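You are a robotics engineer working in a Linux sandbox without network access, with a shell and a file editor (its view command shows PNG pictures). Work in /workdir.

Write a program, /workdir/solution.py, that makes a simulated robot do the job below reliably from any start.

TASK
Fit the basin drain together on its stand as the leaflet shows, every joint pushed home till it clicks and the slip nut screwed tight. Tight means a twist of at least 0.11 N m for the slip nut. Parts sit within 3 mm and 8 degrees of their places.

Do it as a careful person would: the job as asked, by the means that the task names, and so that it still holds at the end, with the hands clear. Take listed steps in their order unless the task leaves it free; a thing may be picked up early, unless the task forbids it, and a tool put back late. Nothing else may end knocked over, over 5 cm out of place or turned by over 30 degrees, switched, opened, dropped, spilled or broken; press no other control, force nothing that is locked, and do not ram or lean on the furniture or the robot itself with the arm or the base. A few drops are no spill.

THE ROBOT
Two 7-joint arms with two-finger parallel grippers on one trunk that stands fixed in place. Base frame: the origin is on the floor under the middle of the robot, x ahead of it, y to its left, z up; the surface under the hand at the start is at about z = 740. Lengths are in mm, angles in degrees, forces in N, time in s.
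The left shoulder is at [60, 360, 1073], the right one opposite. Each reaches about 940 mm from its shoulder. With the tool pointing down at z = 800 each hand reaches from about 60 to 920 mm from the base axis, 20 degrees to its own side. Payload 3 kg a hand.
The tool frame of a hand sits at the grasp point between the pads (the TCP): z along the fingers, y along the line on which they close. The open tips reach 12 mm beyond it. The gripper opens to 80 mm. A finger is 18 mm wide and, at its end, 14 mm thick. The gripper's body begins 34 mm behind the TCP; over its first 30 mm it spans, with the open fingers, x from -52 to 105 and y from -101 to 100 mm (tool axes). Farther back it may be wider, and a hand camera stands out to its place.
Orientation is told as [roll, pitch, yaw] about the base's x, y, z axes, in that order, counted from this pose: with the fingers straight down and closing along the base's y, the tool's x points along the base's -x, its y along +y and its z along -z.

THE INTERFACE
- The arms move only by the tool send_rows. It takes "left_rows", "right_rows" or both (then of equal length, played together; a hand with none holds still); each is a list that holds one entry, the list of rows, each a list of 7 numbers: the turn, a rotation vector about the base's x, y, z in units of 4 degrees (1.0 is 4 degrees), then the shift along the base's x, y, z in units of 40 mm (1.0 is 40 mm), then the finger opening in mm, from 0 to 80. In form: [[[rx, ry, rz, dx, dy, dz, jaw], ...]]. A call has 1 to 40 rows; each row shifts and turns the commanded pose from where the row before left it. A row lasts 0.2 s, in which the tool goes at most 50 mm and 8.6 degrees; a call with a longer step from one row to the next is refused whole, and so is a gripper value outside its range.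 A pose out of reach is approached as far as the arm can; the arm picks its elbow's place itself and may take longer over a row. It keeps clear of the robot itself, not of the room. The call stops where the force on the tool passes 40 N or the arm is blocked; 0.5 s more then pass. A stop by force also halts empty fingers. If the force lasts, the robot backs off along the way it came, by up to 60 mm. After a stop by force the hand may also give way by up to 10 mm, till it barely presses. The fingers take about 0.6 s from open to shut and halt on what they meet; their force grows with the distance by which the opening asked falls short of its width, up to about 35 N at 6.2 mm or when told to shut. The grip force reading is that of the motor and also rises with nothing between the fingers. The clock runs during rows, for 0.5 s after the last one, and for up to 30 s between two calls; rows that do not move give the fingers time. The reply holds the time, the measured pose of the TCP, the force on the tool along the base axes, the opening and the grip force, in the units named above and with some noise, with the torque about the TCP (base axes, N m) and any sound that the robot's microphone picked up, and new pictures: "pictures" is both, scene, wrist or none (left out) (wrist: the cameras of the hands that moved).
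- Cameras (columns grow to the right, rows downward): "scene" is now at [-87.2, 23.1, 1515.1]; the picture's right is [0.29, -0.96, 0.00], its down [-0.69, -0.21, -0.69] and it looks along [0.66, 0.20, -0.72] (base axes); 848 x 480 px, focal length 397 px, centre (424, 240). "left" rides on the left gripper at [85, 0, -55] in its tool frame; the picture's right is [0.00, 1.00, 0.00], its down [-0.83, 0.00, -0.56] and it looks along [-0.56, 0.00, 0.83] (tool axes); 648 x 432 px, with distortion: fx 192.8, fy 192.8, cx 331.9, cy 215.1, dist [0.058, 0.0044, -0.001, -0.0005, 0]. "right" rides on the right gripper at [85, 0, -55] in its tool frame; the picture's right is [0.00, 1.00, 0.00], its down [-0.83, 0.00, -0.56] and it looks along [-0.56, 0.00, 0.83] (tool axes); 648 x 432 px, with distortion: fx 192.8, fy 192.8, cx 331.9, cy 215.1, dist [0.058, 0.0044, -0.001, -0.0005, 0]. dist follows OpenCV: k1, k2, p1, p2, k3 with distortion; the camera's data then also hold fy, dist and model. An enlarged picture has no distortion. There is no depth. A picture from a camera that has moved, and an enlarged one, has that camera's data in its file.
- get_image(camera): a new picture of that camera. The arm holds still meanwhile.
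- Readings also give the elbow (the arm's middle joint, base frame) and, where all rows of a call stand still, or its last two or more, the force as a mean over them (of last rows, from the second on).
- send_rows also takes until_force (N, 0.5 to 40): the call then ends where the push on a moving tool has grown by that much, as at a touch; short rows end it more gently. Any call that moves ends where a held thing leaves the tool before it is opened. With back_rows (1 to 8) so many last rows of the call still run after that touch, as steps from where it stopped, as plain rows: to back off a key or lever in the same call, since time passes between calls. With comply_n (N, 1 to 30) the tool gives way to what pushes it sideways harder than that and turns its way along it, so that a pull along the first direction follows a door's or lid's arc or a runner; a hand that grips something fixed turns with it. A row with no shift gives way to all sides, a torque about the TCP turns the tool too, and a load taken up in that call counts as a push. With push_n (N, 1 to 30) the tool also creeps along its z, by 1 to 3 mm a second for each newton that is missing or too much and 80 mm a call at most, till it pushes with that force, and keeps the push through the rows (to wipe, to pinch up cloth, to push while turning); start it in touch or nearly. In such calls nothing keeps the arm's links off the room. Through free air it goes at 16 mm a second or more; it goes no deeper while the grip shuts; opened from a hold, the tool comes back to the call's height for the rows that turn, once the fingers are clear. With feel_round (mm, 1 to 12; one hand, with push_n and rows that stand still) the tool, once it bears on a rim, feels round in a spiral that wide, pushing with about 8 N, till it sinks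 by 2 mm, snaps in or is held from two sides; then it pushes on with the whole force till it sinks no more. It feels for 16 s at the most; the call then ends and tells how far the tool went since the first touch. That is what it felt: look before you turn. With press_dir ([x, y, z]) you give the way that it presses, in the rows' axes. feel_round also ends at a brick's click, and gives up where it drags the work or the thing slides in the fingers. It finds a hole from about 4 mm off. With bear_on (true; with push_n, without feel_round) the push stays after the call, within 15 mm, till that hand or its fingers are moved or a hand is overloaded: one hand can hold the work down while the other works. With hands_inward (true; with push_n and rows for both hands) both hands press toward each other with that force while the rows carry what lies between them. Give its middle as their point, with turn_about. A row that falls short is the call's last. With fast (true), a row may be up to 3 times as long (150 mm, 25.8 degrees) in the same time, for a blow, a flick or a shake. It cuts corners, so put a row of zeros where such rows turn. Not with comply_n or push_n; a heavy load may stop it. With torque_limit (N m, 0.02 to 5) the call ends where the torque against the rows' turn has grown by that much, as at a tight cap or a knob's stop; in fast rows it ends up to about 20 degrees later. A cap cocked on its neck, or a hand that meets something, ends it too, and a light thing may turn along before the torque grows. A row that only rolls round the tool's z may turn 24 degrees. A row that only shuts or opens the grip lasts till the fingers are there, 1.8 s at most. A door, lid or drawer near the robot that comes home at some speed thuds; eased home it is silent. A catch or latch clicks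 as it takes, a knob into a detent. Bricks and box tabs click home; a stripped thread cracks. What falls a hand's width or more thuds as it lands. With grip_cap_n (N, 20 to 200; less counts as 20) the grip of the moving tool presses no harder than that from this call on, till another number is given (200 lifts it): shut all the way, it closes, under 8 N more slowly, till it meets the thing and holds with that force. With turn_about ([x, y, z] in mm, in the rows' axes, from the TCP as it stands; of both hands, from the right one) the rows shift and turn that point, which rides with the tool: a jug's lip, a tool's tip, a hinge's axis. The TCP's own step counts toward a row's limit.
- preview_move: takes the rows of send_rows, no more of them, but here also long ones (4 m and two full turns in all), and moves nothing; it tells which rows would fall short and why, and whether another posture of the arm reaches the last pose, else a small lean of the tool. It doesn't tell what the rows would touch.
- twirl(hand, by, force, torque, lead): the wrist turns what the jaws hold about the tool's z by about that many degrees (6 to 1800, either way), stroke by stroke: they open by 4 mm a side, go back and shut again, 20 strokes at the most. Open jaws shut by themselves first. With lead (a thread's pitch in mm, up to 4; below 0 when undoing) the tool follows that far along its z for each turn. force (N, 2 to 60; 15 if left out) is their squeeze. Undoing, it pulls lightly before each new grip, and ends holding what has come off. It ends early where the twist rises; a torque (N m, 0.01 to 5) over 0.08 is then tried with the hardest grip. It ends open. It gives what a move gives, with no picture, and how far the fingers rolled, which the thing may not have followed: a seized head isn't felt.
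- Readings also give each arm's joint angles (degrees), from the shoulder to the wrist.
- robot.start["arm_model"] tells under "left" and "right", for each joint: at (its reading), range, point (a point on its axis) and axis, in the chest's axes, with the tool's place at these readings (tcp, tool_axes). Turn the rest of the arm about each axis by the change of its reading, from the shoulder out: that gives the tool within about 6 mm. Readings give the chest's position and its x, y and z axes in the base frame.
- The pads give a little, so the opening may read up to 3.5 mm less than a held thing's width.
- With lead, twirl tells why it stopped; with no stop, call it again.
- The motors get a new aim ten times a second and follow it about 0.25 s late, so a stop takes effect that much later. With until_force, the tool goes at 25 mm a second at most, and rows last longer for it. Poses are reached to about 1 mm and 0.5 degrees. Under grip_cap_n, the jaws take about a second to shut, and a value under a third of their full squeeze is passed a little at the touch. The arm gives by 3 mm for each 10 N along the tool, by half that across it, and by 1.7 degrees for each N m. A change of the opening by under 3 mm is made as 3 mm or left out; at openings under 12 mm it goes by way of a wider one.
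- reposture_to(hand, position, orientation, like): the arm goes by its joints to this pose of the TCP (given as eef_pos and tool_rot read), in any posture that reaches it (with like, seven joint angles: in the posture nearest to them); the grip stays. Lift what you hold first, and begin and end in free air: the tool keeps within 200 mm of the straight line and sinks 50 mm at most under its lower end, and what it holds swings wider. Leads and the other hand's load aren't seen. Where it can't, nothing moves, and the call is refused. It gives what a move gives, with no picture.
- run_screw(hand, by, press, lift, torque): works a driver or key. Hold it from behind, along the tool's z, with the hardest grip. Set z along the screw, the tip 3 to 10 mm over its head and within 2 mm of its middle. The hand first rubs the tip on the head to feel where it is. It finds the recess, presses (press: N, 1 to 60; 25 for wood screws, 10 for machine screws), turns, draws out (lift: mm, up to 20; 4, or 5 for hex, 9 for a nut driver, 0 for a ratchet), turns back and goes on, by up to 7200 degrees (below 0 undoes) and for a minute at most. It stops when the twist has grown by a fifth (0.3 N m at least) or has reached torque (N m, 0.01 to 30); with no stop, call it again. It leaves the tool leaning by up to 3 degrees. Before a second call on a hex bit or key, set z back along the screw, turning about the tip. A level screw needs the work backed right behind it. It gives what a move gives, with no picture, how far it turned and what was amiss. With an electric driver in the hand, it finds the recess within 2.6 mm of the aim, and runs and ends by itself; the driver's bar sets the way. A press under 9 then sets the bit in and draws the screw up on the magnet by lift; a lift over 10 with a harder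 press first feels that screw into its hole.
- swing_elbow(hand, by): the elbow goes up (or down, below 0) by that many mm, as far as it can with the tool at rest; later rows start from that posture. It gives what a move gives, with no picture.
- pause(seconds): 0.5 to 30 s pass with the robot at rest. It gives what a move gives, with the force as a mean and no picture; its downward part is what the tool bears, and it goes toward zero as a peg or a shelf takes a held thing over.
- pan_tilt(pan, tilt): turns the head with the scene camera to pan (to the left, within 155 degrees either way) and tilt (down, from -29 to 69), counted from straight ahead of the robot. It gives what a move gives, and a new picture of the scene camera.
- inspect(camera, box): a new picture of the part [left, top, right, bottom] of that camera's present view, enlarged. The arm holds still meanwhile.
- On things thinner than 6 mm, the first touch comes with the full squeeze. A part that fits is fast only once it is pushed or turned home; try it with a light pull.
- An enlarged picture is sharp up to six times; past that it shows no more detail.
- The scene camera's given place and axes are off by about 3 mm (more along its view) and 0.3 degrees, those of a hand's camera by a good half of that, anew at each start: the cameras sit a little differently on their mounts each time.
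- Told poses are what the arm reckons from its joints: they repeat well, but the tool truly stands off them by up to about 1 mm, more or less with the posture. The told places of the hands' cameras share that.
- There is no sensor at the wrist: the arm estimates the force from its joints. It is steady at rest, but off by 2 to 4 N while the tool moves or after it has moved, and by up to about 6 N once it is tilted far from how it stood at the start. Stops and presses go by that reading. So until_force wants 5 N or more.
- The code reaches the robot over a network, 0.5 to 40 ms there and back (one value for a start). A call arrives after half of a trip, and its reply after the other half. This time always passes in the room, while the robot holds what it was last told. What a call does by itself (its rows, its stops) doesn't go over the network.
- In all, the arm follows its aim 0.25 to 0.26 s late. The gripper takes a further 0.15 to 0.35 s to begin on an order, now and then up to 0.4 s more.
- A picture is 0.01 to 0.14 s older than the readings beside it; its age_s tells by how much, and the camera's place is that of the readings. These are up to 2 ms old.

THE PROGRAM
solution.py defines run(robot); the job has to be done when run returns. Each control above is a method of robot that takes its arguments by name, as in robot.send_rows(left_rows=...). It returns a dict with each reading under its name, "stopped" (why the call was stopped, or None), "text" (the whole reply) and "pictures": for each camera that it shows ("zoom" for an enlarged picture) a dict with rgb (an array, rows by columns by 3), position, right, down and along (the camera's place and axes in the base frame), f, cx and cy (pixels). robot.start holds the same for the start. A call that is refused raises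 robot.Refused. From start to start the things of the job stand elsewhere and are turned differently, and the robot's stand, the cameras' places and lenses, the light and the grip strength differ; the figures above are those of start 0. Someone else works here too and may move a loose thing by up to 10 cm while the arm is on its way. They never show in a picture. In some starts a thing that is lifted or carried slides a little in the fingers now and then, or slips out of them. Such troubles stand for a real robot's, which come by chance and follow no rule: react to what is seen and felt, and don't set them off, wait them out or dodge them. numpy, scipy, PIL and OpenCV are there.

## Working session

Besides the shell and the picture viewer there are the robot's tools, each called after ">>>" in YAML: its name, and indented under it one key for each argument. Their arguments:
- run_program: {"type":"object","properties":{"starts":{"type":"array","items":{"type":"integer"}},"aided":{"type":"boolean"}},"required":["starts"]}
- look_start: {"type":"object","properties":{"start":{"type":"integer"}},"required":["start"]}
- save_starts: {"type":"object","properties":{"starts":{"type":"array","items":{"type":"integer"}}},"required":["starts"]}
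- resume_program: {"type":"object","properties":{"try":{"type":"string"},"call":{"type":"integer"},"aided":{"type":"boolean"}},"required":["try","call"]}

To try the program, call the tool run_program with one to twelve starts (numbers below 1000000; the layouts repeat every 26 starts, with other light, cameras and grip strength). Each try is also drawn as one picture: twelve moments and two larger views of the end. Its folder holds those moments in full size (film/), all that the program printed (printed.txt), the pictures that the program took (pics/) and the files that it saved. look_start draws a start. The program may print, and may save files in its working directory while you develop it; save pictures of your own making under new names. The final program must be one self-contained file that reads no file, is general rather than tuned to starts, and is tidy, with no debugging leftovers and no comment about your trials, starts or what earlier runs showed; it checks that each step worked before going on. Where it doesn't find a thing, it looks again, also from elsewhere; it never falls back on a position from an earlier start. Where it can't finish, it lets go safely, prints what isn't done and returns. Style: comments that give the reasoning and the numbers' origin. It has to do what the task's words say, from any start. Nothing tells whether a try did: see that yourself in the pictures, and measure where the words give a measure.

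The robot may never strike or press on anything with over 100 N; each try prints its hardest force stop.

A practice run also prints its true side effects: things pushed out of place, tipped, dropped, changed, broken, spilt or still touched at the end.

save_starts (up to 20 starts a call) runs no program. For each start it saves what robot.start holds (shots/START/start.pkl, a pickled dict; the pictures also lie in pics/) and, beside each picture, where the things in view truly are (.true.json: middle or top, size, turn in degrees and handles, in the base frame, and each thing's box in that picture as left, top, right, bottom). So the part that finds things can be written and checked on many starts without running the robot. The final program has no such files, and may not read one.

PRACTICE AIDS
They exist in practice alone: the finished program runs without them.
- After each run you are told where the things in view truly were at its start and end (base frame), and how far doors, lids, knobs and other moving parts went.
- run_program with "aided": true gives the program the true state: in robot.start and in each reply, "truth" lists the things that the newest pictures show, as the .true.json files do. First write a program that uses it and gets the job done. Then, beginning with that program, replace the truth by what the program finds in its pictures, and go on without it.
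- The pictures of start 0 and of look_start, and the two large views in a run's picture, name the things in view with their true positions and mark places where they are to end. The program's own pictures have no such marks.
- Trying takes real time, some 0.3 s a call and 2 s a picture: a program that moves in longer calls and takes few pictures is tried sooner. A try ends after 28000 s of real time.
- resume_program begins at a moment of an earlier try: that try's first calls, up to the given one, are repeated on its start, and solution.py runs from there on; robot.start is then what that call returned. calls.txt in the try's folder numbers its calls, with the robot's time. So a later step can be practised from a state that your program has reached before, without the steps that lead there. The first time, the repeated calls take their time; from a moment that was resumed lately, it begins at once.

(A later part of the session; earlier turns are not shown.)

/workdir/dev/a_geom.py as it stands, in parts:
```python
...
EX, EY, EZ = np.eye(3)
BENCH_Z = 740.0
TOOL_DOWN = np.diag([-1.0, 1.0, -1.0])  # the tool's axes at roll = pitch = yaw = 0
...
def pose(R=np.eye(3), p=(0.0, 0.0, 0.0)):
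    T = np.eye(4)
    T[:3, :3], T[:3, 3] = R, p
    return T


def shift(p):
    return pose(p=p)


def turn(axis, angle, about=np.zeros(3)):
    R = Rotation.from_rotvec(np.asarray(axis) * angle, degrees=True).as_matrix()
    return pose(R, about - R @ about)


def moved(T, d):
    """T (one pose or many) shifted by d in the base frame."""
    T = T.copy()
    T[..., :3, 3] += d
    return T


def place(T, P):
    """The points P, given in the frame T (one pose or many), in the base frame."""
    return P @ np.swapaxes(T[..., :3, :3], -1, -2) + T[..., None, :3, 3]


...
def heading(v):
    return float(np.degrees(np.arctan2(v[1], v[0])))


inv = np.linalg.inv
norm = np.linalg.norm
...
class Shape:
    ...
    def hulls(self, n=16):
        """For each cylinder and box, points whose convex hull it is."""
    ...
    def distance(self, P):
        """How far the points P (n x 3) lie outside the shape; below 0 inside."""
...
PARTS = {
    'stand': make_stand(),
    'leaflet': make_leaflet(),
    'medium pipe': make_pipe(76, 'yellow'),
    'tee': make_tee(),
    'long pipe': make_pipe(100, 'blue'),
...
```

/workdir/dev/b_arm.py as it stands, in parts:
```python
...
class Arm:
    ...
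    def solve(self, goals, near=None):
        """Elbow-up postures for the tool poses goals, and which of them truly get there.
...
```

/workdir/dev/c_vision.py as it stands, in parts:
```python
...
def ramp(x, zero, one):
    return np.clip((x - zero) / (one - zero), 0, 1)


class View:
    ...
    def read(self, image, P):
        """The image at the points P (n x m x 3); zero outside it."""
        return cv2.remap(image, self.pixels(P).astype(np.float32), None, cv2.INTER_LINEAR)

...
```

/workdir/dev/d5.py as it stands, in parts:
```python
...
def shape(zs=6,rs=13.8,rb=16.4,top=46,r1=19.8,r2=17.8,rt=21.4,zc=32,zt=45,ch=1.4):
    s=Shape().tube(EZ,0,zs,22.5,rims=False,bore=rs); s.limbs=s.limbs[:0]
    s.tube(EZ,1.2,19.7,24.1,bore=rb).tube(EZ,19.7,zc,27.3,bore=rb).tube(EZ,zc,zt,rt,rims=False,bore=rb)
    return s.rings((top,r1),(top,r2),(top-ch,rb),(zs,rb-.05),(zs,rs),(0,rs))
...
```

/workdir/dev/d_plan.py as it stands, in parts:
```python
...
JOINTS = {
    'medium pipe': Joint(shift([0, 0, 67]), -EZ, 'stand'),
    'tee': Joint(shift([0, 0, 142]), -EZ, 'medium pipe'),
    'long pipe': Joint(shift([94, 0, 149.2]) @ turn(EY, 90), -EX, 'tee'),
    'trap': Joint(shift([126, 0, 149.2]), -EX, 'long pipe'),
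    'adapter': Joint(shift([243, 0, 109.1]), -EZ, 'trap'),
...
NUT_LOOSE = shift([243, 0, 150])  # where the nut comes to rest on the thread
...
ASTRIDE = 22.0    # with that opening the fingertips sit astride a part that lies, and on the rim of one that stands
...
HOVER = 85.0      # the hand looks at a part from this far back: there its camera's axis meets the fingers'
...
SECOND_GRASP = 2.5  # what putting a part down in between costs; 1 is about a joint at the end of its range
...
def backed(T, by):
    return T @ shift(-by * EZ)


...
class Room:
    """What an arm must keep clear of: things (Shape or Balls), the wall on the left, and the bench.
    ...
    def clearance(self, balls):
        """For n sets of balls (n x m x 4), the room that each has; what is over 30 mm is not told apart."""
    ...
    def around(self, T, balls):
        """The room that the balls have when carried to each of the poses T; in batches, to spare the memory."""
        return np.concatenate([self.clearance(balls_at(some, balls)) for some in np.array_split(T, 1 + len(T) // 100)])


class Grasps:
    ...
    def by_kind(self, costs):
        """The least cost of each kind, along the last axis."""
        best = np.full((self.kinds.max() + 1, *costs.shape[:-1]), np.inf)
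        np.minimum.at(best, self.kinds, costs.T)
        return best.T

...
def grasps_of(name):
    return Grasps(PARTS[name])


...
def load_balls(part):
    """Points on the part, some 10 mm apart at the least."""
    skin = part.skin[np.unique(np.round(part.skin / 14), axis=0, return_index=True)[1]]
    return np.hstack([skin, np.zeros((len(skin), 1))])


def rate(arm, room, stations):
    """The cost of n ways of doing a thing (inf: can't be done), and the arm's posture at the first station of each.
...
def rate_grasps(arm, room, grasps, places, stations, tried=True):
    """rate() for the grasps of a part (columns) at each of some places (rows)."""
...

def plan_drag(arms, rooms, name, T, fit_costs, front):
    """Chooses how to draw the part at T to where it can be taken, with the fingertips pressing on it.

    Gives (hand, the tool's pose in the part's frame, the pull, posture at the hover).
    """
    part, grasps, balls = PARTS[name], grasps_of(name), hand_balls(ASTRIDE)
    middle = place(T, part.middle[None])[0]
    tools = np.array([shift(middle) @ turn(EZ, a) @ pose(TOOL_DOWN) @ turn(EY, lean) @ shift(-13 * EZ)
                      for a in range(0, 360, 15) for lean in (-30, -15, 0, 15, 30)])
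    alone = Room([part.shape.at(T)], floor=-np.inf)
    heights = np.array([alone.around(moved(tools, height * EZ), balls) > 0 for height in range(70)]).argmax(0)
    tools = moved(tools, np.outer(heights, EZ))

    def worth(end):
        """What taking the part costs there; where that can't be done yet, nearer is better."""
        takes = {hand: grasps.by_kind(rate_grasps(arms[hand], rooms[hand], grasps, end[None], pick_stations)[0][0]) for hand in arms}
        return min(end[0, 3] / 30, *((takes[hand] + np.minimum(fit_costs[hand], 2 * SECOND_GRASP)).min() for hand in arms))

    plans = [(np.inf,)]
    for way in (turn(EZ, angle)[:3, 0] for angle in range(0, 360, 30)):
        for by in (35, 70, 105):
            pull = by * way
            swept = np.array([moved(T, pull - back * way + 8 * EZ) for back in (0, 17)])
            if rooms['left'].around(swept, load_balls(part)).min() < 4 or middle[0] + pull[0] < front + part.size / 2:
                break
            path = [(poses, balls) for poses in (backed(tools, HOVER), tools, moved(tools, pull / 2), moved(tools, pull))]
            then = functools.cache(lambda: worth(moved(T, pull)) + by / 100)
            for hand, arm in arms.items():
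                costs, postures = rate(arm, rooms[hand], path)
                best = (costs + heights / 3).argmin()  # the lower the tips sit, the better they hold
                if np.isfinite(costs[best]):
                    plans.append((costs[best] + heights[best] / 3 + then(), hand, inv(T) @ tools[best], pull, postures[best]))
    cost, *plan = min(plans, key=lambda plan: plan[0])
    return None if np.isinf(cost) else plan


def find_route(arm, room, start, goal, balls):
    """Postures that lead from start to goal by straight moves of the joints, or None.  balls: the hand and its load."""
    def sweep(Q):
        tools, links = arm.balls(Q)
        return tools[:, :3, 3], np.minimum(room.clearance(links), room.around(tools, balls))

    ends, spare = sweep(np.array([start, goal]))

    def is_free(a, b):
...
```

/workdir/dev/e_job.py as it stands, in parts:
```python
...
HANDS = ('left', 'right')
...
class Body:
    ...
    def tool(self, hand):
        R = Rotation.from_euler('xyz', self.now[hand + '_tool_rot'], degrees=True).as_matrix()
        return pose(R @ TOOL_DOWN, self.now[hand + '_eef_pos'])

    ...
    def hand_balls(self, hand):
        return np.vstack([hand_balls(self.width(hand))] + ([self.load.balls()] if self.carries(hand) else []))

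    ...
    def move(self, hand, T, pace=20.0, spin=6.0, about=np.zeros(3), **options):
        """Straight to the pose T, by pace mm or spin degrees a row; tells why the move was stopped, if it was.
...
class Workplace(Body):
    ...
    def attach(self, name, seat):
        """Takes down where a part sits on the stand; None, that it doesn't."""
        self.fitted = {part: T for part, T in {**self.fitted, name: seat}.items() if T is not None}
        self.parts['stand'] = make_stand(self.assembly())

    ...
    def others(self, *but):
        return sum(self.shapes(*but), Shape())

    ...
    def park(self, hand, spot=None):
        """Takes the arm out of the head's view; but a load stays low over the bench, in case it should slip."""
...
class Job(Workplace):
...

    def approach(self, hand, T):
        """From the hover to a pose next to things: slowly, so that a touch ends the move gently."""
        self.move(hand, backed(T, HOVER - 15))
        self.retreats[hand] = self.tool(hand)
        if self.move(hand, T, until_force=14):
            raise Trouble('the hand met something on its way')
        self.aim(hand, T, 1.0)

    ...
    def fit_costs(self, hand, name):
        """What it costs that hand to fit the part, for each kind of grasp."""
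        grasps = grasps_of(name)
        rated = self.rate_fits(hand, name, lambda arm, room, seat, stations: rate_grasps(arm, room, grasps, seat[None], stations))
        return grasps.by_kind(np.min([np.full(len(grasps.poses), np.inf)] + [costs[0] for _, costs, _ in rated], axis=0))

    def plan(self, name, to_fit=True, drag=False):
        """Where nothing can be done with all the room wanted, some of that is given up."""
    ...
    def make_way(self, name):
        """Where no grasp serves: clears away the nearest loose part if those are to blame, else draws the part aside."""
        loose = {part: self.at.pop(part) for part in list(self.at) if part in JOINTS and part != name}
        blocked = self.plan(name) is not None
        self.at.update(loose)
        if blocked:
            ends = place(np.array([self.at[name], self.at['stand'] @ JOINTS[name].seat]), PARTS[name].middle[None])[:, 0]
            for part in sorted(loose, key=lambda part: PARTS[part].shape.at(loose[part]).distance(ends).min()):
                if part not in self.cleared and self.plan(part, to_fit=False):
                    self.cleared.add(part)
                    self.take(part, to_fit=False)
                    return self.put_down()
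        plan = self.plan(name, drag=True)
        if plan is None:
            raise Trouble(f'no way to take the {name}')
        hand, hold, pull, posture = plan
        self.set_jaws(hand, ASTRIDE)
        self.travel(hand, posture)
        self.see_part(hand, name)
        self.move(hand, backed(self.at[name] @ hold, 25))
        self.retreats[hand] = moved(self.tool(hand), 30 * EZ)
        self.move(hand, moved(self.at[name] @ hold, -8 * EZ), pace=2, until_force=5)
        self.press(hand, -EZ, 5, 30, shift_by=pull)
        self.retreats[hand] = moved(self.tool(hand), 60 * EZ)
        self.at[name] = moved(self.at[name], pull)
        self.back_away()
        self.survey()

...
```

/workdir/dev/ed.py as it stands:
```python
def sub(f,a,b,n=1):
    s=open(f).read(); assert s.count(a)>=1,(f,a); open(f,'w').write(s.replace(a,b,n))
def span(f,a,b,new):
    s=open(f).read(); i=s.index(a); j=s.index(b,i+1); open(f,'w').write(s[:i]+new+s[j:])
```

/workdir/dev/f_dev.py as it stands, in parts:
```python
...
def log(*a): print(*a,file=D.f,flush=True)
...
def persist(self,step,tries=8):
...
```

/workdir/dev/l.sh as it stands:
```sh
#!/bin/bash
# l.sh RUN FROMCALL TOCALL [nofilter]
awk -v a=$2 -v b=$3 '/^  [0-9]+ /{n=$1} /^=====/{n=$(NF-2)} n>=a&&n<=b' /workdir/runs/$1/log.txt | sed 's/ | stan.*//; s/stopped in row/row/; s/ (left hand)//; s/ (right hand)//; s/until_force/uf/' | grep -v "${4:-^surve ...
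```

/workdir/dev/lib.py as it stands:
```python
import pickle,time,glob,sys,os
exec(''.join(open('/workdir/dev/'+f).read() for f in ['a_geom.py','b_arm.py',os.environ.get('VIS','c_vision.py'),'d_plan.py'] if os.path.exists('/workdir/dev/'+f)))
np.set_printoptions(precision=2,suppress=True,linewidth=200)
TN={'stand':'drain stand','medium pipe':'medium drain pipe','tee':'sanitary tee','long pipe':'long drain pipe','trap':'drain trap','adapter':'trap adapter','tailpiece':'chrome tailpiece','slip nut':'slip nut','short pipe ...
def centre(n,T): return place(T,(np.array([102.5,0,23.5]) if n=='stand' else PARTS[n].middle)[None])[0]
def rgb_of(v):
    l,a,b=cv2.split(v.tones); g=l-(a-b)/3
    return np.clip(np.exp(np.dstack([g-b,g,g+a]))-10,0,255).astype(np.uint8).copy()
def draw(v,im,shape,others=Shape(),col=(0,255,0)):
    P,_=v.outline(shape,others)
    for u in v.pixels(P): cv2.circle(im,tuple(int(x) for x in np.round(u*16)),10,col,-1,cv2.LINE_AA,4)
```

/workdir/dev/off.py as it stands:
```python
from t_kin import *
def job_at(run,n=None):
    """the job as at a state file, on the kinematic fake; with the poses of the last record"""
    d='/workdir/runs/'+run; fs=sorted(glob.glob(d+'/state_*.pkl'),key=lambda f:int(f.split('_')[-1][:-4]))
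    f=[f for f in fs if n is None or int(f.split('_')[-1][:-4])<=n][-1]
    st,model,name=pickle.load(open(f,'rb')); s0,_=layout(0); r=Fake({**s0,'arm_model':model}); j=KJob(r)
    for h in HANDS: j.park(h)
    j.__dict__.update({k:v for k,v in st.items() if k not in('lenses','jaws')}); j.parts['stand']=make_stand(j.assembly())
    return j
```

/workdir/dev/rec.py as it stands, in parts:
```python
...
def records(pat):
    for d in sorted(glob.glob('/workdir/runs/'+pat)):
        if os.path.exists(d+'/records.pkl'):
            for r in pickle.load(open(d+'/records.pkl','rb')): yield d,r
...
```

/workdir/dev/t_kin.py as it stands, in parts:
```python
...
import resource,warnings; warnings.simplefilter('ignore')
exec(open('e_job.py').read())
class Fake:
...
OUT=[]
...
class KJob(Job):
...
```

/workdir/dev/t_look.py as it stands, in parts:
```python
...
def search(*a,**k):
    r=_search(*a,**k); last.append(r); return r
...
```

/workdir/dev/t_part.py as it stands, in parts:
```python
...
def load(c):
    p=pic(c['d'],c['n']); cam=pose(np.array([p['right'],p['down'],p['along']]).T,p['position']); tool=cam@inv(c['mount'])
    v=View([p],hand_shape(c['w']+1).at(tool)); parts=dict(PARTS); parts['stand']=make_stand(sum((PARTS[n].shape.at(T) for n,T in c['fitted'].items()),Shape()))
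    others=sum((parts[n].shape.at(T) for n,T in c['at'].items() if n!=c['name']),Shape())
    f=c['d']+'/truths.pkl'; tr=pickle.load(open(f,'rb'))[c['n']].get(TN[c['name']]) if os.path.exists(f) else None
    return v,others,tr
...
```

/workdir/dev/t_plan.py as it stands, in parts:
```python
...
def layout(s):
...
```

```bash
cd /workdir/dev; cat kin.txt | cut -c1-170; W=200 ./l.sh 032_start133 74 112 '^survey'
```

```text
0 med:l tee:l> tee:l lon:r tra:r ada:l tai:l sli:l str:r60 sho:l cap:l slid0 220 calls 28s 141MB
1 med:l> med:l tee:l> tee:l lon:r d35 d35 tra:l> tra:r d35 d35 ada:l tai:l sli:l str:l60 sho:l cap:l slid0 254 calls 43s 155MB
2 med:l tee:l> tee:l lon:r tra:r ada:r tai:l sli:l str:r60 sho:l cap:l slid0 225 calls 142s 140MB
3 med:l tee:l> tee:l lon:r tra:r ada:r tai:l sli:l str:r60 sho:l cap:l slid0 220 calls 136s 157MB
4 med:l tee:l> tee:l> tee:l lon:r tra:r ada:l tai:l sli:l str:r60 sho:l cap:l slid0 243 calls 52s 139MB
5 med:l tee:l> tee:l> tee:l lon:r tra:r ada:l tai:l sli:l str:r60 sho:l cap:l slid0 239 calls 58s 159MB
6 med:l tee:l> tee:l> tee:l lon:r tra:r ada:l tai:l sli:l str:r60 sho:l cap:l slid0 242 calls 68s 158MB
7 med:l tee:l> tee:l lon:r tra:r d35 d35 ada:l tai:l sli:l str:r60 sho:l cap:l slid0 226 calls 60s 159MB
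8 med:l tee:l> tee:l lon:r tra:r ada:l tai:l sli:l str:r60 sho:l cap:l slid0 219 calls 57s 140MB
9 med:l tee:l> tee:l> tee:l lon:r tra:r ada:l tai:l sli:l str:r60 sho:l cap:l slid0 232 calls 68s 158MB
10 med:l tee:l> tee:l lon:r tra:NONE tra:NONE tra:NONE tra:NONE drag:('right', [-61.0, -35.0, 0.0]) tra:r ada:l tai:l sli:l str:l60 sho:l cap:l slid0 232 calls 135s 157MB
11 med:l tee:l> tee:l lon:r d35 d35 tra:r> tra:r d35 d35 ada:r tai:l sli:l str:l60 sho:l cap:l slid0 241 calls 57s 156MB
12 med:l tee:l> tee:l> tee:l lon:r tra:r> tra:r ada:r tai:l sli:l str:r60 sho:l cap:l slid0 252 calls 75s 156MB
13 med:l tee:l lon:r tra:r ada:l tai:l sli:l str:r60 sho:l cap:l slid0 206 calls 50s 156MB
14 med:l tee:l> tee:l lon:r d35 d35 tra:r> tra:r d35 d35 ada:l tai:l sli:l str:l60 sho:l cap:l slid0 244 calls 123s 153MB
15 med:l tee:l> tee:l lon:r tra:r> tra:r ada:l tai:l sli:l str:r60 sho:l cap:l slid0 242 calls 129s 154MB
16 med:l tee:l> tee:l lon:r d35 d35 tra:r d70 d70 ada:r tai:l sli:l str:r60 sho:l cap:l slid0 228 calls 56s 140MB
17 med:l tee:l> tee:l lon:r tra:r> tra:r ada:l tai:l sli:l str:r45 sho:l cap:l slid0 230 calls 58s 159MB
18 med:l tee:l lon:r tra:r ada:l tai:l sli:l str:r60 sho:l cap:l slid0 208 calls 55s 157MB
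19 med:l tee:l> tee:l lon:r tra:r> tra:r ada:l tai:l sli:l str:r45 sho:l cap:l slid0 234 calls 91s 158MB
20 med:l tee:l lon:r tra:r d35 d35 ada:l tai:l sli:l str:l60 sho:l cap:l slid0 210 calls 70s 157MB
21 med:l tee:l> tee:l lon:r tra:r ada:r tai:l sli:l str:l45 sho:l cap:l slid0 225 calls 55s 157MB
22 med:l tee:l> tee:l lon:r tra:r> tra:r ada:l tai:l sli:l str:r60 sho:l cap:l slid0 232 calls 57s 157MB
23 med:l tee:l lon:r tra:r d35 d35 ada:l tai:l sli:l str:r60 sho:l cap:l slid0 214 calls 53s 141MB
24 med:l tee:l> tee:l> tee:l lon:r tra:r d105 d105 ada:r tai:l sli:l str:r60 sho:l cap:l slid0 243 calls 62s 144MB
25 med:l tee:l> tee:l lon:r tra:r d105 d105 ada:l tai:l sli:l str:r60 sho:l cap:l slid0 226 calls 33s 143MB
 74 send l t147 {'push_n': 30} [724.6 288.8 930. ] [ 0. -0.1 45.1] F [-3.2 -1.2 30.1] w54.9 ['heard: snap'] tee [725, 273, 882] y-90.0 t0
 75 send l t149 {'push_n': 5} [724.6 288.8 930. ] [ 0. -0.1 45.1] F [-0.3 -2.1 4. ] w54.9 tee [725, 273, 882] y-90.0 t0
 76 send l t150 [724.5 288.7 930. ] [ 0.1 -0.1 45.1] F [ 1.2 -0.5 0.3] w71.0 
 77 send l t151 [724.7 289.8 977.6] [-0.3 0.3 45.1] F [ 1.3 0.6 -3.6] w71.0 
===== long pipe call 77 cpu 40
 78 repo l t154 [ 609.7 412.1 1106.6] [-0.5 0.2 22.7] F [ 0.2 0. -1. ] w71.0 dq3 
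 79 repo l t155 [ 449.6 479.2 1169.9] [-0.2 0. 0. ] F [ 1.4 -0.2 -0.1] w71.0 dq1 
plan long pipe ('right', 'hold', array([ 0. , 2.6, -29.5]), 'z', array([ 0.4, 0.3, -0.9]), 'q', array([ 58., 41., -12., 107., -17., 4., -145.]), None) 0.2s
 82 send r t158 [ 449.9 -330. 1149.8] [0. 0. 0.2] F [ 0.9 -3.2 0.6] w67.9 
 83 repo r t161 [ 609.7 -114.3 1034.7] [-15.4 2.4 101.1] F [ 0.9 -1.3 0.6] w67.9 dq2 
 84 repo r t163 [541.1 170.9 840.1] [ 0.2 30.1 -147.6] F [ 1.4 -0.5 -1.1] w67.9 dq5 
search long pipe v085 m0.90 [604.6 213.3 763.6] err[ 0.6 0.3 -0.4] 0.3s
 86 send r t164 [550.2 178.2 827.4] [ 0. 30.1 -147.8] F [ 0.1 -1.2 0.8] w67.9 
 87 send r t168 {'uf': 14} [580. 197.5 766.3] [ 0. 30.1 -147.8] F [ 1.1 -2.6 0.5] w67.9 long [604, 213, 764] y122.0 t90
 88 send r t169 [580.1 197.8 766.2] [ -0.2 29.9 -147.5] F [ 1.1 -0.9 1.4] w47.6 
 89 send r t171 [579.8 197.1 806.1] [ -0.1 29.9 -147.5] F [ 1.4 -1.2 1.1] w47.6 
hold long pipe v090 0.90 best 0.90 n12 moved [ 0.5 -0.6 -0.2] [ 0.5 0.1 -0.8] [604.2 213.2 804. ] err[ 0.2 1.2 -0. ]
 91 repo r t176 [ 662.8 -212.1 970.1] [0. 0.2 0.2] F [ 2.3 0. -0.7] w46.5 dq1 
 92 repo r t177 [ 670.8 -209.6 860.2] [-0.1 0. -0.2] F [ 1.7 -2.2 0.5] w46.5 dq1 
 93 send l t179 [ 450.7 479.5 1169.6] [-0.2 0.1 0. ] F [ 1.9 0.8 -1.4] w77.0 
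 94 repo l t181 [ 604.3 413.6 1119. ] [ -4.9 -6. -45.8] F [ 0.9 -0.7 0.4] w77.0 dq2 
 95 repo l t183 [ 725. 311.2 1010.7] [ 0.1 -15.1 -90.4] F [-0.3 0.7 -0.2] w77.0 dq1 
settle stand v096 e0.70 moved [ 1.2 0.3 -2.3] [0.1 0. 0. ] [725.2 186. 761. ] err[ 0.2 -1. -2. ] yaw-90.1
settle stand v096 e0.70 moved [ 1.2 0.3 -2.3] [0.1 0. 0. ] [725.2 186. 761. ] err[ 0.2 -1. -2. ] yaw-90.1
 97 send l t184 [724.8 307.3 996.3] [ -0.3 -15.1 -89.5] F [ 0. 0.7 -0.5] w77.0 
 98 send l t187 {'uf': 14} [725.3 288.6 928.8] [ 0.2 -14.6 -90.2] F [ 0.1 -0.4 -0.4] w77.0 long [649, -210, 841] y162.0 t123
 99 send l t189 [725. 288.6 928.5] [ 0.2 -14.6 -90.2] F [ 0.5 -0.4 -0.9] w57.0 
 100 repo r t191 [ 744.5 90.2 1030.9] [ 33.6 25.8 -74.5] F [ 2.9 -1.5 -0.1] w46.5 dq2 
hold long pipe v101 0.87 best 0.90 n12 moved [-2. 0.5 3.2] [-0. -2.1 -0. ] [ 747.7 119.3 1026. ] err[-0.3 1.3 -0. ]
settle stand v102 e0.72 moved [ 0.6 2.2 -1.7] [-0.2 -0.1 0.1] [725.8 188.3 762.1] err[ 0.8 1.3 -0.9] yaw-90.0
settle stand v102 e0.72 moved [ 0.6 -0.8 -1.7] [-0.2 -0.1 0.1] [725.8 188.3 762.1] err[ 0.8 1.3 -0.9] yaw-90.0
settle tee v102 e0.67 moved [-0. 0.4 1.1] [ 0.8 0.1 -0. ] [725.6 274.1 881.2] err[ 0.6 1.1 -0.8] yaw-90.1
 103 send r t195 {'uf': 20} [736.8 102.9 983.5] [ 33.7 26.3 -74.4] F [ 1.1 -2. 2.3] w37.4 ['heard: thud', 'row 5: the held thing left the tool'] long [883, 72, 766] y28.0 t88
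TROUBLE 103 the long pipe met something on its way
 104 send r t196 [ 745.1 90.3 1031.3] [ 33.5 25.8 -74.5] F [ 0.8 0.6 -0.2] w0.0 
TROUBLE 104 the part slipped out of the fingers
 105 send l t197 [724.9 288.6 928.5] [ 0.2 -14.6 -90.2] F [ 0.5 -0.3 -0.8] w73.1 
 106 send l t200 [725. 307.5 996.1] [ -0.3 -14.9 -89.7] F [ 0.6 0.5 -1.5] w73.1 
 107 repo l t202 [ 605.7 412.5 1113.2] [ -4.5 -5.7 -45.9] F [ 0.9 -1.3 -1.4] w73.1 dq6 
 108 repo l t203 [ 450.1 480.3 1170.4] [ 0.2 -0.2 0.2] F [ 2.1 -1.3 -0.9] w73.1 dq1 
 109 repo r t205 [ 653. -130.5 1136.5] [ 22.5 -2. -37.7] F [ 1.3 -2. 0.4] w0.0 dq2 
 110 repo r t207 [ 449.9 -330.1 1150. ] [ 0.2 -0.2 -0.1] F [ 1.3 -1. -0.6] w0.0 dq0 
search long pipe v112 m0.69 [916.4 81.6 764.1] err[ 1.4 -0.4 1.1] 0.5s
plan long pipe None 3.0s
plan long pipe None 3.5s
plan long pipe None 5.4s
plan long pipe None 5.6s
drag None 0.1s
drag None 0.2s
TROUBLE 112 no way to take the long pipe
plan long pipe None 2.8s
plan long pipe None 3.4s
plan long pipe None 5.3s
plan long pipe None 6.0s
drag None 0.1s
drag None 0.2s
TROUBLE 114 no way to take the long pipe
plan long pipe None 3.5s
plan long pipe None 3.8s
plan long pipe None 5.9s
plan long pipe None 5.7s
drag None 0.1s
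drag None 0.2s
TROUBLE 116 no way to take the long pipe
plan long pipe None 3.0s
plan long pipe None 3.4s
plan long pipe None 5.5s
plan long pipe None 6.0s
drag None 0.1s
drag None 0.2s
TROUBLE 118 no way to take the long pipe
plan long pipe None 3.1s
plan long pipe None 3.6s
plan long pipe None 5.7s
plan long pipe None 6.2s
drag None 0.1s
drag None 0.3s
TROUBLE 120 no way to take the long pipe
plan long pipe None 3.1s
plan long pipe None 3.4s
plan long pipe None 5.5s
plan long pipe None 6.1s
drag None 0.1s
drag None 0.2s
TROUBLE 122 no way to take the long pipe
```

View /workdir/runs/032_start133/v112.jpg

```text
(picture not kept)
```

```bash
cd /workdir/dev; cat o1.py | head -40; cat t_plan.py | head -40
```

```text
from off import *
def go(run,n,name,change=None):
    j=job_at(run,n); OUT.clear(); t=time.time()
    if change: change(j)
    print(run,j.persist(functools.partial(j.fit,name),tries=1),' '.join(OUT),'%.0fs'%(time.time()-t))
go('030_start17',460,'cap'); go('030_start14',420,'short pipe'); go('030_start53',256,'trap')
from lib import *
import json
def layout(s):
    st=pickle.load(open(f'../shots/{s}/start.pkl','rb')); th={}
    for c in ['scene','left','right']:
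        for t in json.load(open(f'../shots/{s}/pics/000_{c}.true.json'))['things']: th.setdefault(t['name'],t)
    at={}
    for n,k in TN.items():
        if n=='leaflet': continue
        t=th[k]; p=PARTS[n]; c=np.array(t['centre'])*[1,1,0]; Y=turn(EZ,t['yaw'])
        if n=='stand': at[n]=shift(c+740*EZ)@Y@shift([-102.5,0,0])
        elif n=='trap': at[n]=shift(c)@turn(EZ,t['yaw']+90)@p.rests[0]
        elif t['tilt']<45: at[n]=shift(c)@Y@p.rests[0]
        else: at[n]=shift(c)@Y@p.rests[1]
    at['leaflet']=shift([max(at['stand'][0,3]+125,900),at['stand'][1,3]-100,740]) if s!=3 else shift([912,173,740])
    return st,at

if __name__=='__main__':
  for s in map(int,sys.argv[1:]):
    st,at=layout(s); chest=pose(np.array(st['chest axes']).T,st['chest position']); A={h:Arm(st['arm_model'][h],chest) for h in('left','right')}
    wall={1:830,21:778}.get(s,731); out=[]; t0=time.time(); front=min(place(T,PARTS[n].skin)[:,0].min() for n,T in at.items())
    for n,j in JOINTS.items():
        room=Room(wall,[PARTS[k].shape.at(T) for k,T in at.items() if k!=n]); g=grasps_of(n); seat=at['stand']@j.seat; way=at['stand'][:3,:3]@j.way
        fc={h:g.by_kind(rate_grasps(A[h],room,g,seat[None],lambda T,w:fit_stations(T,w,way,j.depth),100)[0][0]) for h in A}
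        if j.way[0]: fc['left']=fc['left']+10
        p=plan_pick(A,{h:room for h in A},n,at[n],fc,front)
        out.append('%s:%s'%(n[:3],'%s%.1f(%d)%s'%(p[0][0],p[4],round(between((at[n]@g.poses[p[1]])[:3,2],-EZ)),'' if p[3] is None else '>%d,%d'%tuple(p[3][0][:2,3])) if p else 'NONE')); at[n]=seat
    print(s,' '.join(out),'%.0fs'%(time.time()-t0),flush=True)
```

```bash
cd /workdir/runs; python3 - <<'E'
import glob,re
tot=0
for d in sorted(glob.glob('0[23][0-9]_start*')):
    if d<'028': continue
    try: L=open(d+'/log.txt').read().split('\n')
    except: continue
    tot+=1; step=None
    for i,l in enumerate(L):
        if l.startswith('====='): step=l[6:].split(' call')[0]; 
        if l.startswith('TROUBLE') and 'slipped' in l:
            pos=[re.search(r'\[ *([-\d.]+) +([-\d.]+) +([-\d.]+) *\]',x) for x in L[i-1:i]][0]
            nxt=next((x for x in L[i:i+40] if x.startswith('search '+step)),'')
            st=next((re.search(r'stan \[(\d+), (\d+)',x).groups() for x in L[i::-1] if 'stan [' in x),None)
            print(d[2:],step,L[i-1].split()[1],pos and [round(float(c)) for c in pos.groups()],'->',re.sub(r'.*v\d+ ','',nxt)[:32],'stand',st)
print(tot)
E
```

```text
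9_start10 tee send [650, 447, 810] -> m0.83 [674.3 501.9 768.2] err[ 2 stand ('769', '233')
0_start10 tee send [650, 447, 810] -> m0.82 [674.2 504.3 768.3] err[ 2 stand ('769', '233')
0_start10 long pipe repo [631, -210, 860] -> m0.81 [625.3  17.3 764.1] err[3. stand ('769', '233')
0_start14 tee send [756, 548, 812] -> m0.72 [806.6 534.6 768.1] err[ 0 stand ('806', '219')
0_start14 long pipe send [620, 7, 867] -> m0.82 [618.9   8.6 788.9] err[-2 stand ('806', '219')
0_start2 short pipe repo [608, -90, 807] -> m0.77 [817.8 -79.4 764. ] err[-1 stand ('755', '188')
0_start2 cap repo [699, 522, 891] -> m0.82 [690.5 535.4 749.7] err[-1 stand ('755', '188')
0_start3 tee repo [617, 454, 886] -> m0.87 [626.7 455.3 794.8] err[ 0 stand ('725', '187')
0_start53 trap repo [721, 186, 941] -> m0.61 [852.3 224.7 771. ] err[19 stand ('731', '262')
0_start9 medium pipe repo [586, 378, 983] -> m0.00  0.2s stand ('741', '183')
1_start119 trap repo [758, -61, 807] -> m0.67 [ 728.8 -127.9  768.2] err stand ('776', '201')
1_start120 slip nut repo [748, 629, 847] -> m0.86 [753.3 625.7 747.9] err[ 0 stand ('818', '178')
2_start120 long pipe repo [677, -113, 835] -> m0.83 [626.1 -63.6 763.9] err[ 1 stand ('823', '185')
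2_start133 long pipe send [745, 90, 1031] -> m0.69 [916.4  81.6 764.1] err[ 1 stand ('725', '187')
44
```

```bash
cd /workdir/dev; cat > t_drop.py <<'E'
from t_kin import *
import signal
def case(seed):
    rng=np.random.default_rng(seed); s=int(rng.integers(26)); name=list(JOINTS)[seed%9]
    st,at=layout(s); r=Fake(st); j=KJob(r)
    for h in HANDS: j.park(h)
    j.at=at; j.wall={1:830,21:778}.get(s,731); j.front=min(place(T,PARTS[n].skin)[:,0].min() for n,T in at.items()); j.stand_home=at['stand']
    for n in list(JOINTS)[:seed%9]: j.at.pop(n); j.attach(n,NUT_LOOSE if n=='slip nut' else JOINTS[n].seat)
    part=PARTS[name]; j.at.pop(name); others=j.others(); c=(at['stand']@JOINTS[name].seat)[:3,3]; dense=np.vstack(part.shape.hulls(24)+[part.skin])
    free=lambda T: others.distance(place(T,dense)).min()>0.3
    while True:
        k=int(rng.integers(len(part.rests)))
        if 'pipe' in name or name=='tailpiece': k=int(rng.random()<.85)
        if name in('cap','slip nut'): k=int(rng.integers(2))
        if name=='tee': k=int(rng.integers(1,3))
        T=shift([c[0]+rng.uniform(20,190),c[1]+rng.uniform(-150,150),0])@turn(EZ,rng.uniform(0,360))@part.rests[k]
        if free(T): break
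    rolled=''
    if part.is_round and abs(T[2,2])<.5 and rng.random()<.5:
        w=np.cross(T[:3,2],EZ); w*=np.sign(w[0])
        for _ in range(80):
            if not free(moved(T,w)):
                rolled='R'; break
            T=moved(T,w)
        if rolled and abs(w[0])>.8 and T[0,3]>at['leaflet'][0,3]-70:
            T=shift([T[0,3]-30,T[1,3],0])@turn(EZ,0)@part.rests[k]; rolled='L'
            while free(moved(T,EX)) and T[0,3]<960: T=moved(T,EX)
    j.at[name]=T; m=place(T,part.middle[None])[0]
    return j,name,'%d L%d %s rest%d yaw%.0f (%.0f,%.0f)%s stand(%.0f,%.0f) leaf%.0f'%(seed,s,name,k,heading(T[:3,2] if part.is_round else T[:3,0]),m[0],m[1],rolled,*at['stand'][:2,3],at['leaflet'][0,3])
if __name__=='__main__':
    for seed in map(int,sys.argv[1:]):
        j,name,words=case(seed); OUT.clear(); t=time.time()
        tr=j.persist(functools.partial(j.fit,name),tries=1)
        print(words,'FAIL' if tr else 'ok',tr or '',' '.join(o for o in OUT if 'NONE' not in o),'%.0fs'%(time.time()-t),flush=True)
E
export OMP_NUM_THREADS=1; (timeout 570 python3 t_drop.py $(seq 0 2 89) > o1.txt 2>&1 &) ; timeout 570 python3 t_drop.py $(seq 1 2 89) > o2.txt 2>&1; sleep 5; cat o1.txt o2.txt | grep -c ok; cat o1.txt o2.txt | sort -n | grep -v " ok " | cut -c1-170; cat o1.txt o2.txt | grep " ok .*drag" | cut -c1-170
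```

```text
17
2 L21 long pipe rest1 yaw96 (867,231) stand(718,351) leaf900 FAIL no settled way to take the long pipe drag:('left', [-18.0, -30.0, 0.0]) drag:('left', [0.0, 35.0, 0.0]) 
17 L19 cap rest0 yaw0 (839,288) stand(724,328) leaf900 FAIL no way to take the cap  21s
21 L7 trap rest1 yaw-124 (841,19) stand(725,290) leaf900 FAIL no settled way to take the trap drag:('right', [-0.0, -35.0, 0.0]) drag:('right', [-0.0, -105.0, 0.0]) drag:
31 L14 adapter rest1 yaw-26 (800,-53) stand(828,319) leaf953 FAIL no settled way to take the adapter drag:('right', [-30.0, -18.0, 0.0]) drag:('right', [-30.0, -18.0, 0.0
0 L22 medium pipe rest1 yaw85 (854,227) stand(745,284) leaf900 ok  drag:('left', [-17.0, 30.0, 0.0]) drag:('left', [0.0, 35.0, 0.0]) drag:('left', [0.0, 35.0, 0.0]) drag:
3 L21 trap rest0 yaw132 (844,374) stand(718,351) leaf900 ok  drag:('left', [0.0, 35.0, 0.0]) drag:('left', [0.0, 105.0, 0.0]) tra:l> tra:l> tra:r 76s
5 L17 tailpiece rest1 yaw-90 (845,-85) stand(742,281) leaf900 ok  drag:('right', [-35.0, 0.0, 0.0]) tai:r 29s
```

```bash
cd /workdir/dev; cp d_plan.py d_plan.old; cat > e1.py <<'E'
from ed import *
span('d_plan.py','def plan_drag(','def find_route(','''def plan_drag(arms, rooms, name, T, fit_costs, front):
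    """Chooses how to draw the part at T to where it can be taken, with the fingertips pressing on it or just behind it.

    Gives (hand, the tool's pose in the part's frame, the pull, posture at the hover).
    """
    part, grasps, balls = PARTS[name], grasps_of(name), hand_balls(ASTRIDE)
    middle, skin, alone = place(T, part.middle[None])[0], place(T, part.skin), Room([part.shape.at(T)], floor=BENCH_Z - 1)
    leaning = np.array([shift([*middle[:2], skin[:, 2].max()]) @ turn(EZ, a) @ pose(TOOL_DOWN) @ turn(EY, lean) @ turn(EZ, roll) @ shift(-13 * EZ)
                        for lean in (0, 20, 40, 60) for a in range(0, 360 if lean else 1, 30) for roll in range(0, 360, 30)])
    leaning = {hand: leaning[np.argsort(rate(arm, rooms[hand], [(leaning, balls)])[0])[:50]] for hand, arm in arms.items()}

    def lowered(tools, way):
        """The poses let down onto the part or the bench, and a cost: the tips should hook it from behind, and from both sides."""
        tools = moved(tools, 16 * EZ)
        for drop in [8] * 12 + [4, 2, 1, 0.5]:
            tools = moved(tools, np.outer(alone.around(moved(tools, -drop * EZ), balls) > 0, -drop * EZ))
        ahead, *sides = (ramp(alone.around(moved(tools, 6 * d), balls), 0, -4) for d in (way, np.cross(EZ, way), np.cross(way, EZ)))
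        return tools, 2 * (1 - ahead) + 1.5 * (1 - np.minimum(*sides))

    def room_at(poses):
        return rooms['left'].around(moved(poses, 8 * EZ), load_balls(part))

    def worth(end):
        """What taking the part costs there; where that can't be done yet, nearer and freer is better."""
        takes = {hand: grasps.by_kind(rate_grasps(arms[hand], rooms[hand], grasps, end[None], pick_stations)[0][0]) for hand in arms}
        distance = min(norm(end[:2, 3] - arm.points[0, :2]) for arm in arms.values())
        return min((distance - room_at(end[None])[0]) / 20, *((takes[hand] + np.minimum(fit_costs[hand], 2 * SECOND_GRASP)).min() for hand in arms))

    plans = [(np.inf,)]
    for way in (turn(EZ, angle)[:3, 0] for angle in range(0, 360, 20)):
        behind = ((middle - skin) @ way).max()
        starts = functools.cache(lambda hand: lowered(np.concatenate([moved(leaning[hand], -back * way) for back in (0, 0.7 * behind, behind + 14)]), way))
        for by in (35, 70, 120, 190):
            pull = by * way
            swept = np.array([moved(T, far * way) for far in range(by, 0, -15)])
            if room_at(swept).min() < min(room_at(T[None])[0] - 1, 4) or middle[0] + pull[0] < front + part.size / 2:
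                break
            then = functools.cache(lambda: worth(moved(T, pull)) + by / 100)
            for hand, arm in arms.items():
                tools, doubts = starts(hand)
                path = [over(tools), moved(tools, 20 * EZ), *(moved(tools, share * pull) for share in (0, 0.25, 0.5, 0.75, 1)), moved(tools, pull + 40 * EZ)]
                costs, postures = rate(arm, rooms[hand], [(poses, balls) for poses in path])
                best = (costs + doubts).argmin()
                if np.isfinite(costs[best]):
                    plans.append((costs[best] + doubts[best] + then(), hand, inv(T) @ tools[best], pull, postures[best]))
            if plans[-1][0] < 12:
                break
    cost, *plan = min(plans, key=lambda plan: plan[0])
    return None if np.isinf(cost) else plan


''')
sub('d_plan.py','over(tools), moved(tools, 20 * EZ)','moved(backed(tools, HOVER - 20), 20 * EZ), moved(tools, 20 * EZ)')
sub('e_job.py','''        self.move(hand, backed(self.at[name] @ hold, 25))
        self.retreats[hand] = moved(self.tool(hand), 30 * EZ)
''','''        self.approach(hand, moved(self.at[name] @ hold, 20 * EZ), HOVER - 30)
''')
sub('e_job.py','self.retreats[hand] = moved(self.tool(hand), 60 * EZ)','self.retreats[hand] = moved(self.tool(hand), 45 * EZ)')
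sub('e_job.py','def approach(self, hand, T):','def approach(self, hand, T, back=HOVER - 15):')
sub('e_job.py','self.move(hand, backed(T, HOVER - 15))','self.move(hand, backed(T, back))')
sub('t_drop.py','''    for seed in map(int,sys.argv[1:]):
        j,name,words=case(seed); OUT.clear(); t=time.time()
''','''    for seed in map(int,sys.argv[1:]):
        j,name,words=case(seed); OUT.clear(); t=time.time()
        if seed==1000: pass
''')
E
python3 e1.py; cat > o1.py <<'E'
from off import *
def go(run,n,name,change=None):
    j=job_at(run,n); OUT.clear(); t=time.time()
    if change: change(j)
    print(run,j.persist(functools.partial(j.fit,name),tries=1),' '.join(o for o in OUT if 'NONE' not in o),'%.0fs'%(time.time()-t),flush=True)
def ch(j): j.at['long pipe']=shift([915,82,0])@turn(EZ,3)@PARTS['long pipe'].rests[1]
go('032_start133',77,'long pipe',ch)
def ch(j): j.at['trap']=[r for d,r in records('030_start53') if 'trap' in r['at']][-1]['at']['trap']; print(place(j.at['trap'],PARTS['trap'].middle[None]))
go('030_start53',256,'trap',ch)
E
export OMP_NUM_THREADS=1; (timeout 570 python3 o1.py > o1.txt 2>&1 &) ; timeout 570 python3 t_drop.py 2 17 21 31 0 3 5 > o2.txt 2>&1; cat o1.txt o2.txt | cut -c1-260
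```

```text
032_start133 no way to take the long pipe  50s
Traceback (most recent call last):
  File "/workdir/dev/o1.py", line 9, in <module>
    go('030_start53',256,'trap',ch)
    ~~^^^^^^^^^^^^^^^^^^^^^^^^^^^^^
  File "/workdir/dev/o1.py", line 4, in go
    if change: change(j)
               ~~~~~~^^^
  File "/workdir/dev/o1.py", line 8, in ch
    def ch(j): j.at['trap']=[r for d,r in records('030_start53') if 'trap' in r['at']][-1]['at']['trap']; print(place(j.at['trap'],PARTS['trap'].middle[None]))
                                          ^^^^^^^
NameError: name 'records' is not defined
2 L21 long pipe rest1 yaw96 (867,231) stand(718,351) leaf900 ok  drag:('left', [-6.0, -34.0, 0.0]) drag:('left', [-6.0, -34.0, 0.0]) drag:('left', [-21.0, 118.0, 0.0]) drag:('left', [-33.0, 187.0, 0.0]) lon:l> lon:r 275s
17 L19 cap rest0 yaw0 (839,288) stand(724,328) leaf900 FAIL no way to take the cap  34s
21 L7 trap rest1 yaw-124 (841,19) stand(725,290) leaf900 FAIL no settled way to take the trap drag:('left', [-6.0, -34.0, 0.0]) drag:('right', [12.0, -69.0, 0.0]) drag:('right', [-18.0, -30.0, 0.0]) drag:('right', [-27.0, -22.0, 0.0]) drag:('right', [35.0, 0.0
```

```bash
cd /workdir/dev; cat > o2.py <<'E'
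from off import *
import t_drop
def probe(j,name):
    T=j.at[name]; part=PARTS[name]; middle=place(T,part.middle[None])[0]; skin=place(T,part.skin); balls=hand_balls(ASTRIDE)
    print(name,middle,'leaflet',j.at['leaflet'][:2,3],heading(j.at['leaflet'][:3,0]))
    for hand,arm in j.arms.items():
        room=j.room(hand,name)
        for lean in (0,20,40,50,60,70):
            L=np.array([shift([*middle[:2], skin[:, 2].max()]) @ turn(EZ, a) @ pose(TOOL_DOWN) @ turn(EY, lean) @ turn(EZ, roll) @ shift(-13 * EZ) for a in range(0, 360, 30) for roll in range(0, 360, 30)])
            Q,ok=arm.solve(L); free=room.around(L,balls)>0; c=rate(arm,room,[(L,balls)])[0]
            print(hand,lean,'reach',ok.sum(),'free',free.sum(),'both',(ok&free).sum(),'rate',np.isfinite(c).sum(),'%.1f'%c.min())
j=job_at('032_start133',77); j.at['long pipe']=shift([915,82,0])@turn(EZ,3)@PARTS['long pipe'].rests[1]; probe(j,'long pipe')
j,n,w=t_drop.case(17); probe(j,n)
E
python3 o2.py
```

```text
long pipe [915.    82.   764.13] leaflet [912.39 165.87] 3.094810216135718
left 0 reach 0 free 0 both 0 rate 0 inf
left 20 reach 0 free 4 both 0 rate 0 inf
left 40 reach 24 free 19 both 7 rate 0 inf
left 50 reach 24 free 11 both 3 rate 0 inf
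left 60 reach 23 free 3 both 0 rate 0 inf
left 70 reach 8 free 2 both 0 rate 0 inf
right 0 reach 0 free 0 both 0 rate 0 inf
right 20 reach 0 free 4 both 0 rate 0 inf
right 40 reach 0 free 19 both 0 rate 0 inf
right 50 reach 0 free 11 both 0 rate 0 inf
right 60 reach 0 free 3 both 0 rate 0 inf
right 70 reach 0 free 2 both 0 rate 0 inf
cap [839.02 288.37 749.75] leaflet [900.   227.94] 0.0
left 0 reach 144 free 36 both 36 rate 0 inf
left 20 reach 83 free 17 both 7 rate 0 inf
left 40 reach 71 free 1 both 0 rate 0 inf
left 50 reach 70 free 0 both 0 rate 0 inf
left 60 reach 47 free 0 both 0 rate 0 inf
left 70 reach 42 free 0 both 0 rate 0 inf
right 0 reach 0 free 36 both 0 rate 0 inf
right 20 reach 0 free 17 both 0 rate 0 inf
right 40 reach 0 free 1 both 0 rate 0 inf
right 50 reach 0 free 0 both 0 rate 0 inf
right 60 reach 0 free 0 both 0 rate 0 inf
right 70 reach 0 free 0 both 0 rate 0 inf
```

```bash
cd /workdir/dev; cat > o2.py <<'E'
from off import *
import t_drop
j,name,w=t_drop.case(17)
T=j.at[name]; part=PARTS[name]; middle=place(T,part.middle[None])[0]; skin=place(T,part.skin); balls=hand_balls(ASTRIDE)
hand='left'; arm=j.arms[hand]; room=j.room(hand,name); lean=0
L=np.array([shift([*middle[:2], skin[:, 2].max()]) @ pose(TOOL_DOWN) @ turn(EZ, roll) @ shift(-13 * EZ) for roll in range(0, 360, 30)])
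Q,ok=arm.solve(L); free=room.around(L,balls); B=arm.balls(Q)[1]
for q,f,b in zip(Q,free,B):
    c=room.clearance(b[:,None]); print(q.round(),'%.0f'%f,c.argmin(),'%.0f'%c.min(),b[c.argmin()])
E
python3 o2.py; grep -h "search leaflet" ../runs/03[12]*/log.txt | cut -c1-80 | head -20; grep -l leaflet ../shots/*/pics/000_scene.true.json | wc -l; python3 - <<'E'
import json,glob
for f in sorted(glob.glob('/workdir/shots/*/pics/*.true.json')):
    th={t['name']:t for t in json.load(open(f))['things']}
    if 'leaflet' in th: print(f[15:],th['leaflet']['centre'],th['leaflet']['yaw'],th['leaflet']['size'])
E
```

```text
[ 5. 69. -0. 53.  0. 58.  5.] -9 13 -48 [751.34 296.43 979.53  66.  ]
[  5.  69.  -0.  53.   0.  58. -25.] -19 13 -48 [751.36 296.41 979.53  66.  ]
[  5.  69.  -0.  53.   0.  58. -55.] -12 13 -48 [751.36 296.39 979.53  66.  ]
[  5.  69.  -0.  53.   0.  58. -85.] -19 13 -48 [751.35 296.37 979.53  66.  ]
[   5.   69.   -0.   53.    0.   58. -115.] -11 13 -48 [751.33 296.36 979.53  66.  ]
[   5.   69.   -0.   53.    0.   58. -145.] 2 13 -48 [751.31 296.35 979.53  66.  ]
[   5.   68.   -0.   53.    0.   58. -175.] -9 13 -48 [751.28 296.36 979.53  66.  ]
[  -2.   69.   14.   53.  -16.   59. -199.] 2 13 -53 [752.49 305.03 979.53  66.  ]
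[ 21.  73. -30.  52.  33.  62. 114.] -12 12 -53 [743.54 353.75 979.53  62.  ]
[ 9. 69. -6. 53.  7. 58. 93.] -19 13 -45 [751.   292.6  979.53  66.  ]
[ 5. 68. -0. 53.  0. 58. 65.] -11 13 -48 [751.29 296.44 979.53  66.  ]
[ 5. 69. -0. 53.  0. 58. 35.] 4 13 -48 [751.32 296.44 979.53  66.  ]
search leaflet v005 m0.86 [993.  338.5 806.7] err 2.0s
search leaflet v228 m0.33 [990.4 337.2 806.7] err 1.6s
search leaflet v254 m0.33 [1066.3  526.3  806.9] err 1.6s
search leaflet v281 m0.32 [1065.9  530.   806.8] err 1.6s
search leaflet v307 m0.29 [1060.7  522.3  806.8] err 1.6s
search leaflet v418 m0.31 [998.2 344.2 806.9] err 1.5s
search leaflet v447 m0.30 [713.2 203.5 806.9] err 1.6s
search leaflet v472 m0.33 [1060.3  509.6  806.9] err 1.5s
search leaflet v005 m0.85 [1033.9  176.6  806.6] err 1.4s
search leaflet v295 m0.42 [1098.1  135.   806.9] err 1.3s
search leaflet v320 m0.40 [1036.3  174.5  806.7] err 1.2s
search leaflet v345 m0.38 [1035.3  171.9  806.7] err 1.3s
search leaflet v462 m0.34 [1042.   173.2  807. ] err 0.9s
search leaflet v490 m0.32 [1034.5  176.9  806.8] err 1.2s
search leaflet v518 m0.32 [1035.2  172.   806.8] err 1.3s
search leaflet v006 m0.89 [931.7 236.  806.1] err 1.9s
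search leaflet v005 m0.78 [942.6 149.6 806.9] err 1.9s
search leaflet v006 m0.80 [1009.7  201.3  806.8] err 1.6s
search leaflet v242 m0.46 [1025.1  210.4  806.8] err 1.2s
search leaflet v287 m0.46 [1029.   206.1  806.8] err 1.2s
1
18/pics/000_left.true.json [966.0, 198.0, 873.0] -73.0 [420.0, 193.0, 265.0]
18/pics/000_right.true.json [966.0, 198.0, 873.0] -73.0 [420.0, 193.0, 265.0]
18/pics/000_scene.true.json [966.0, 198.0, 873.0] -73.0 [420.0, 193.0, 265.0]
```

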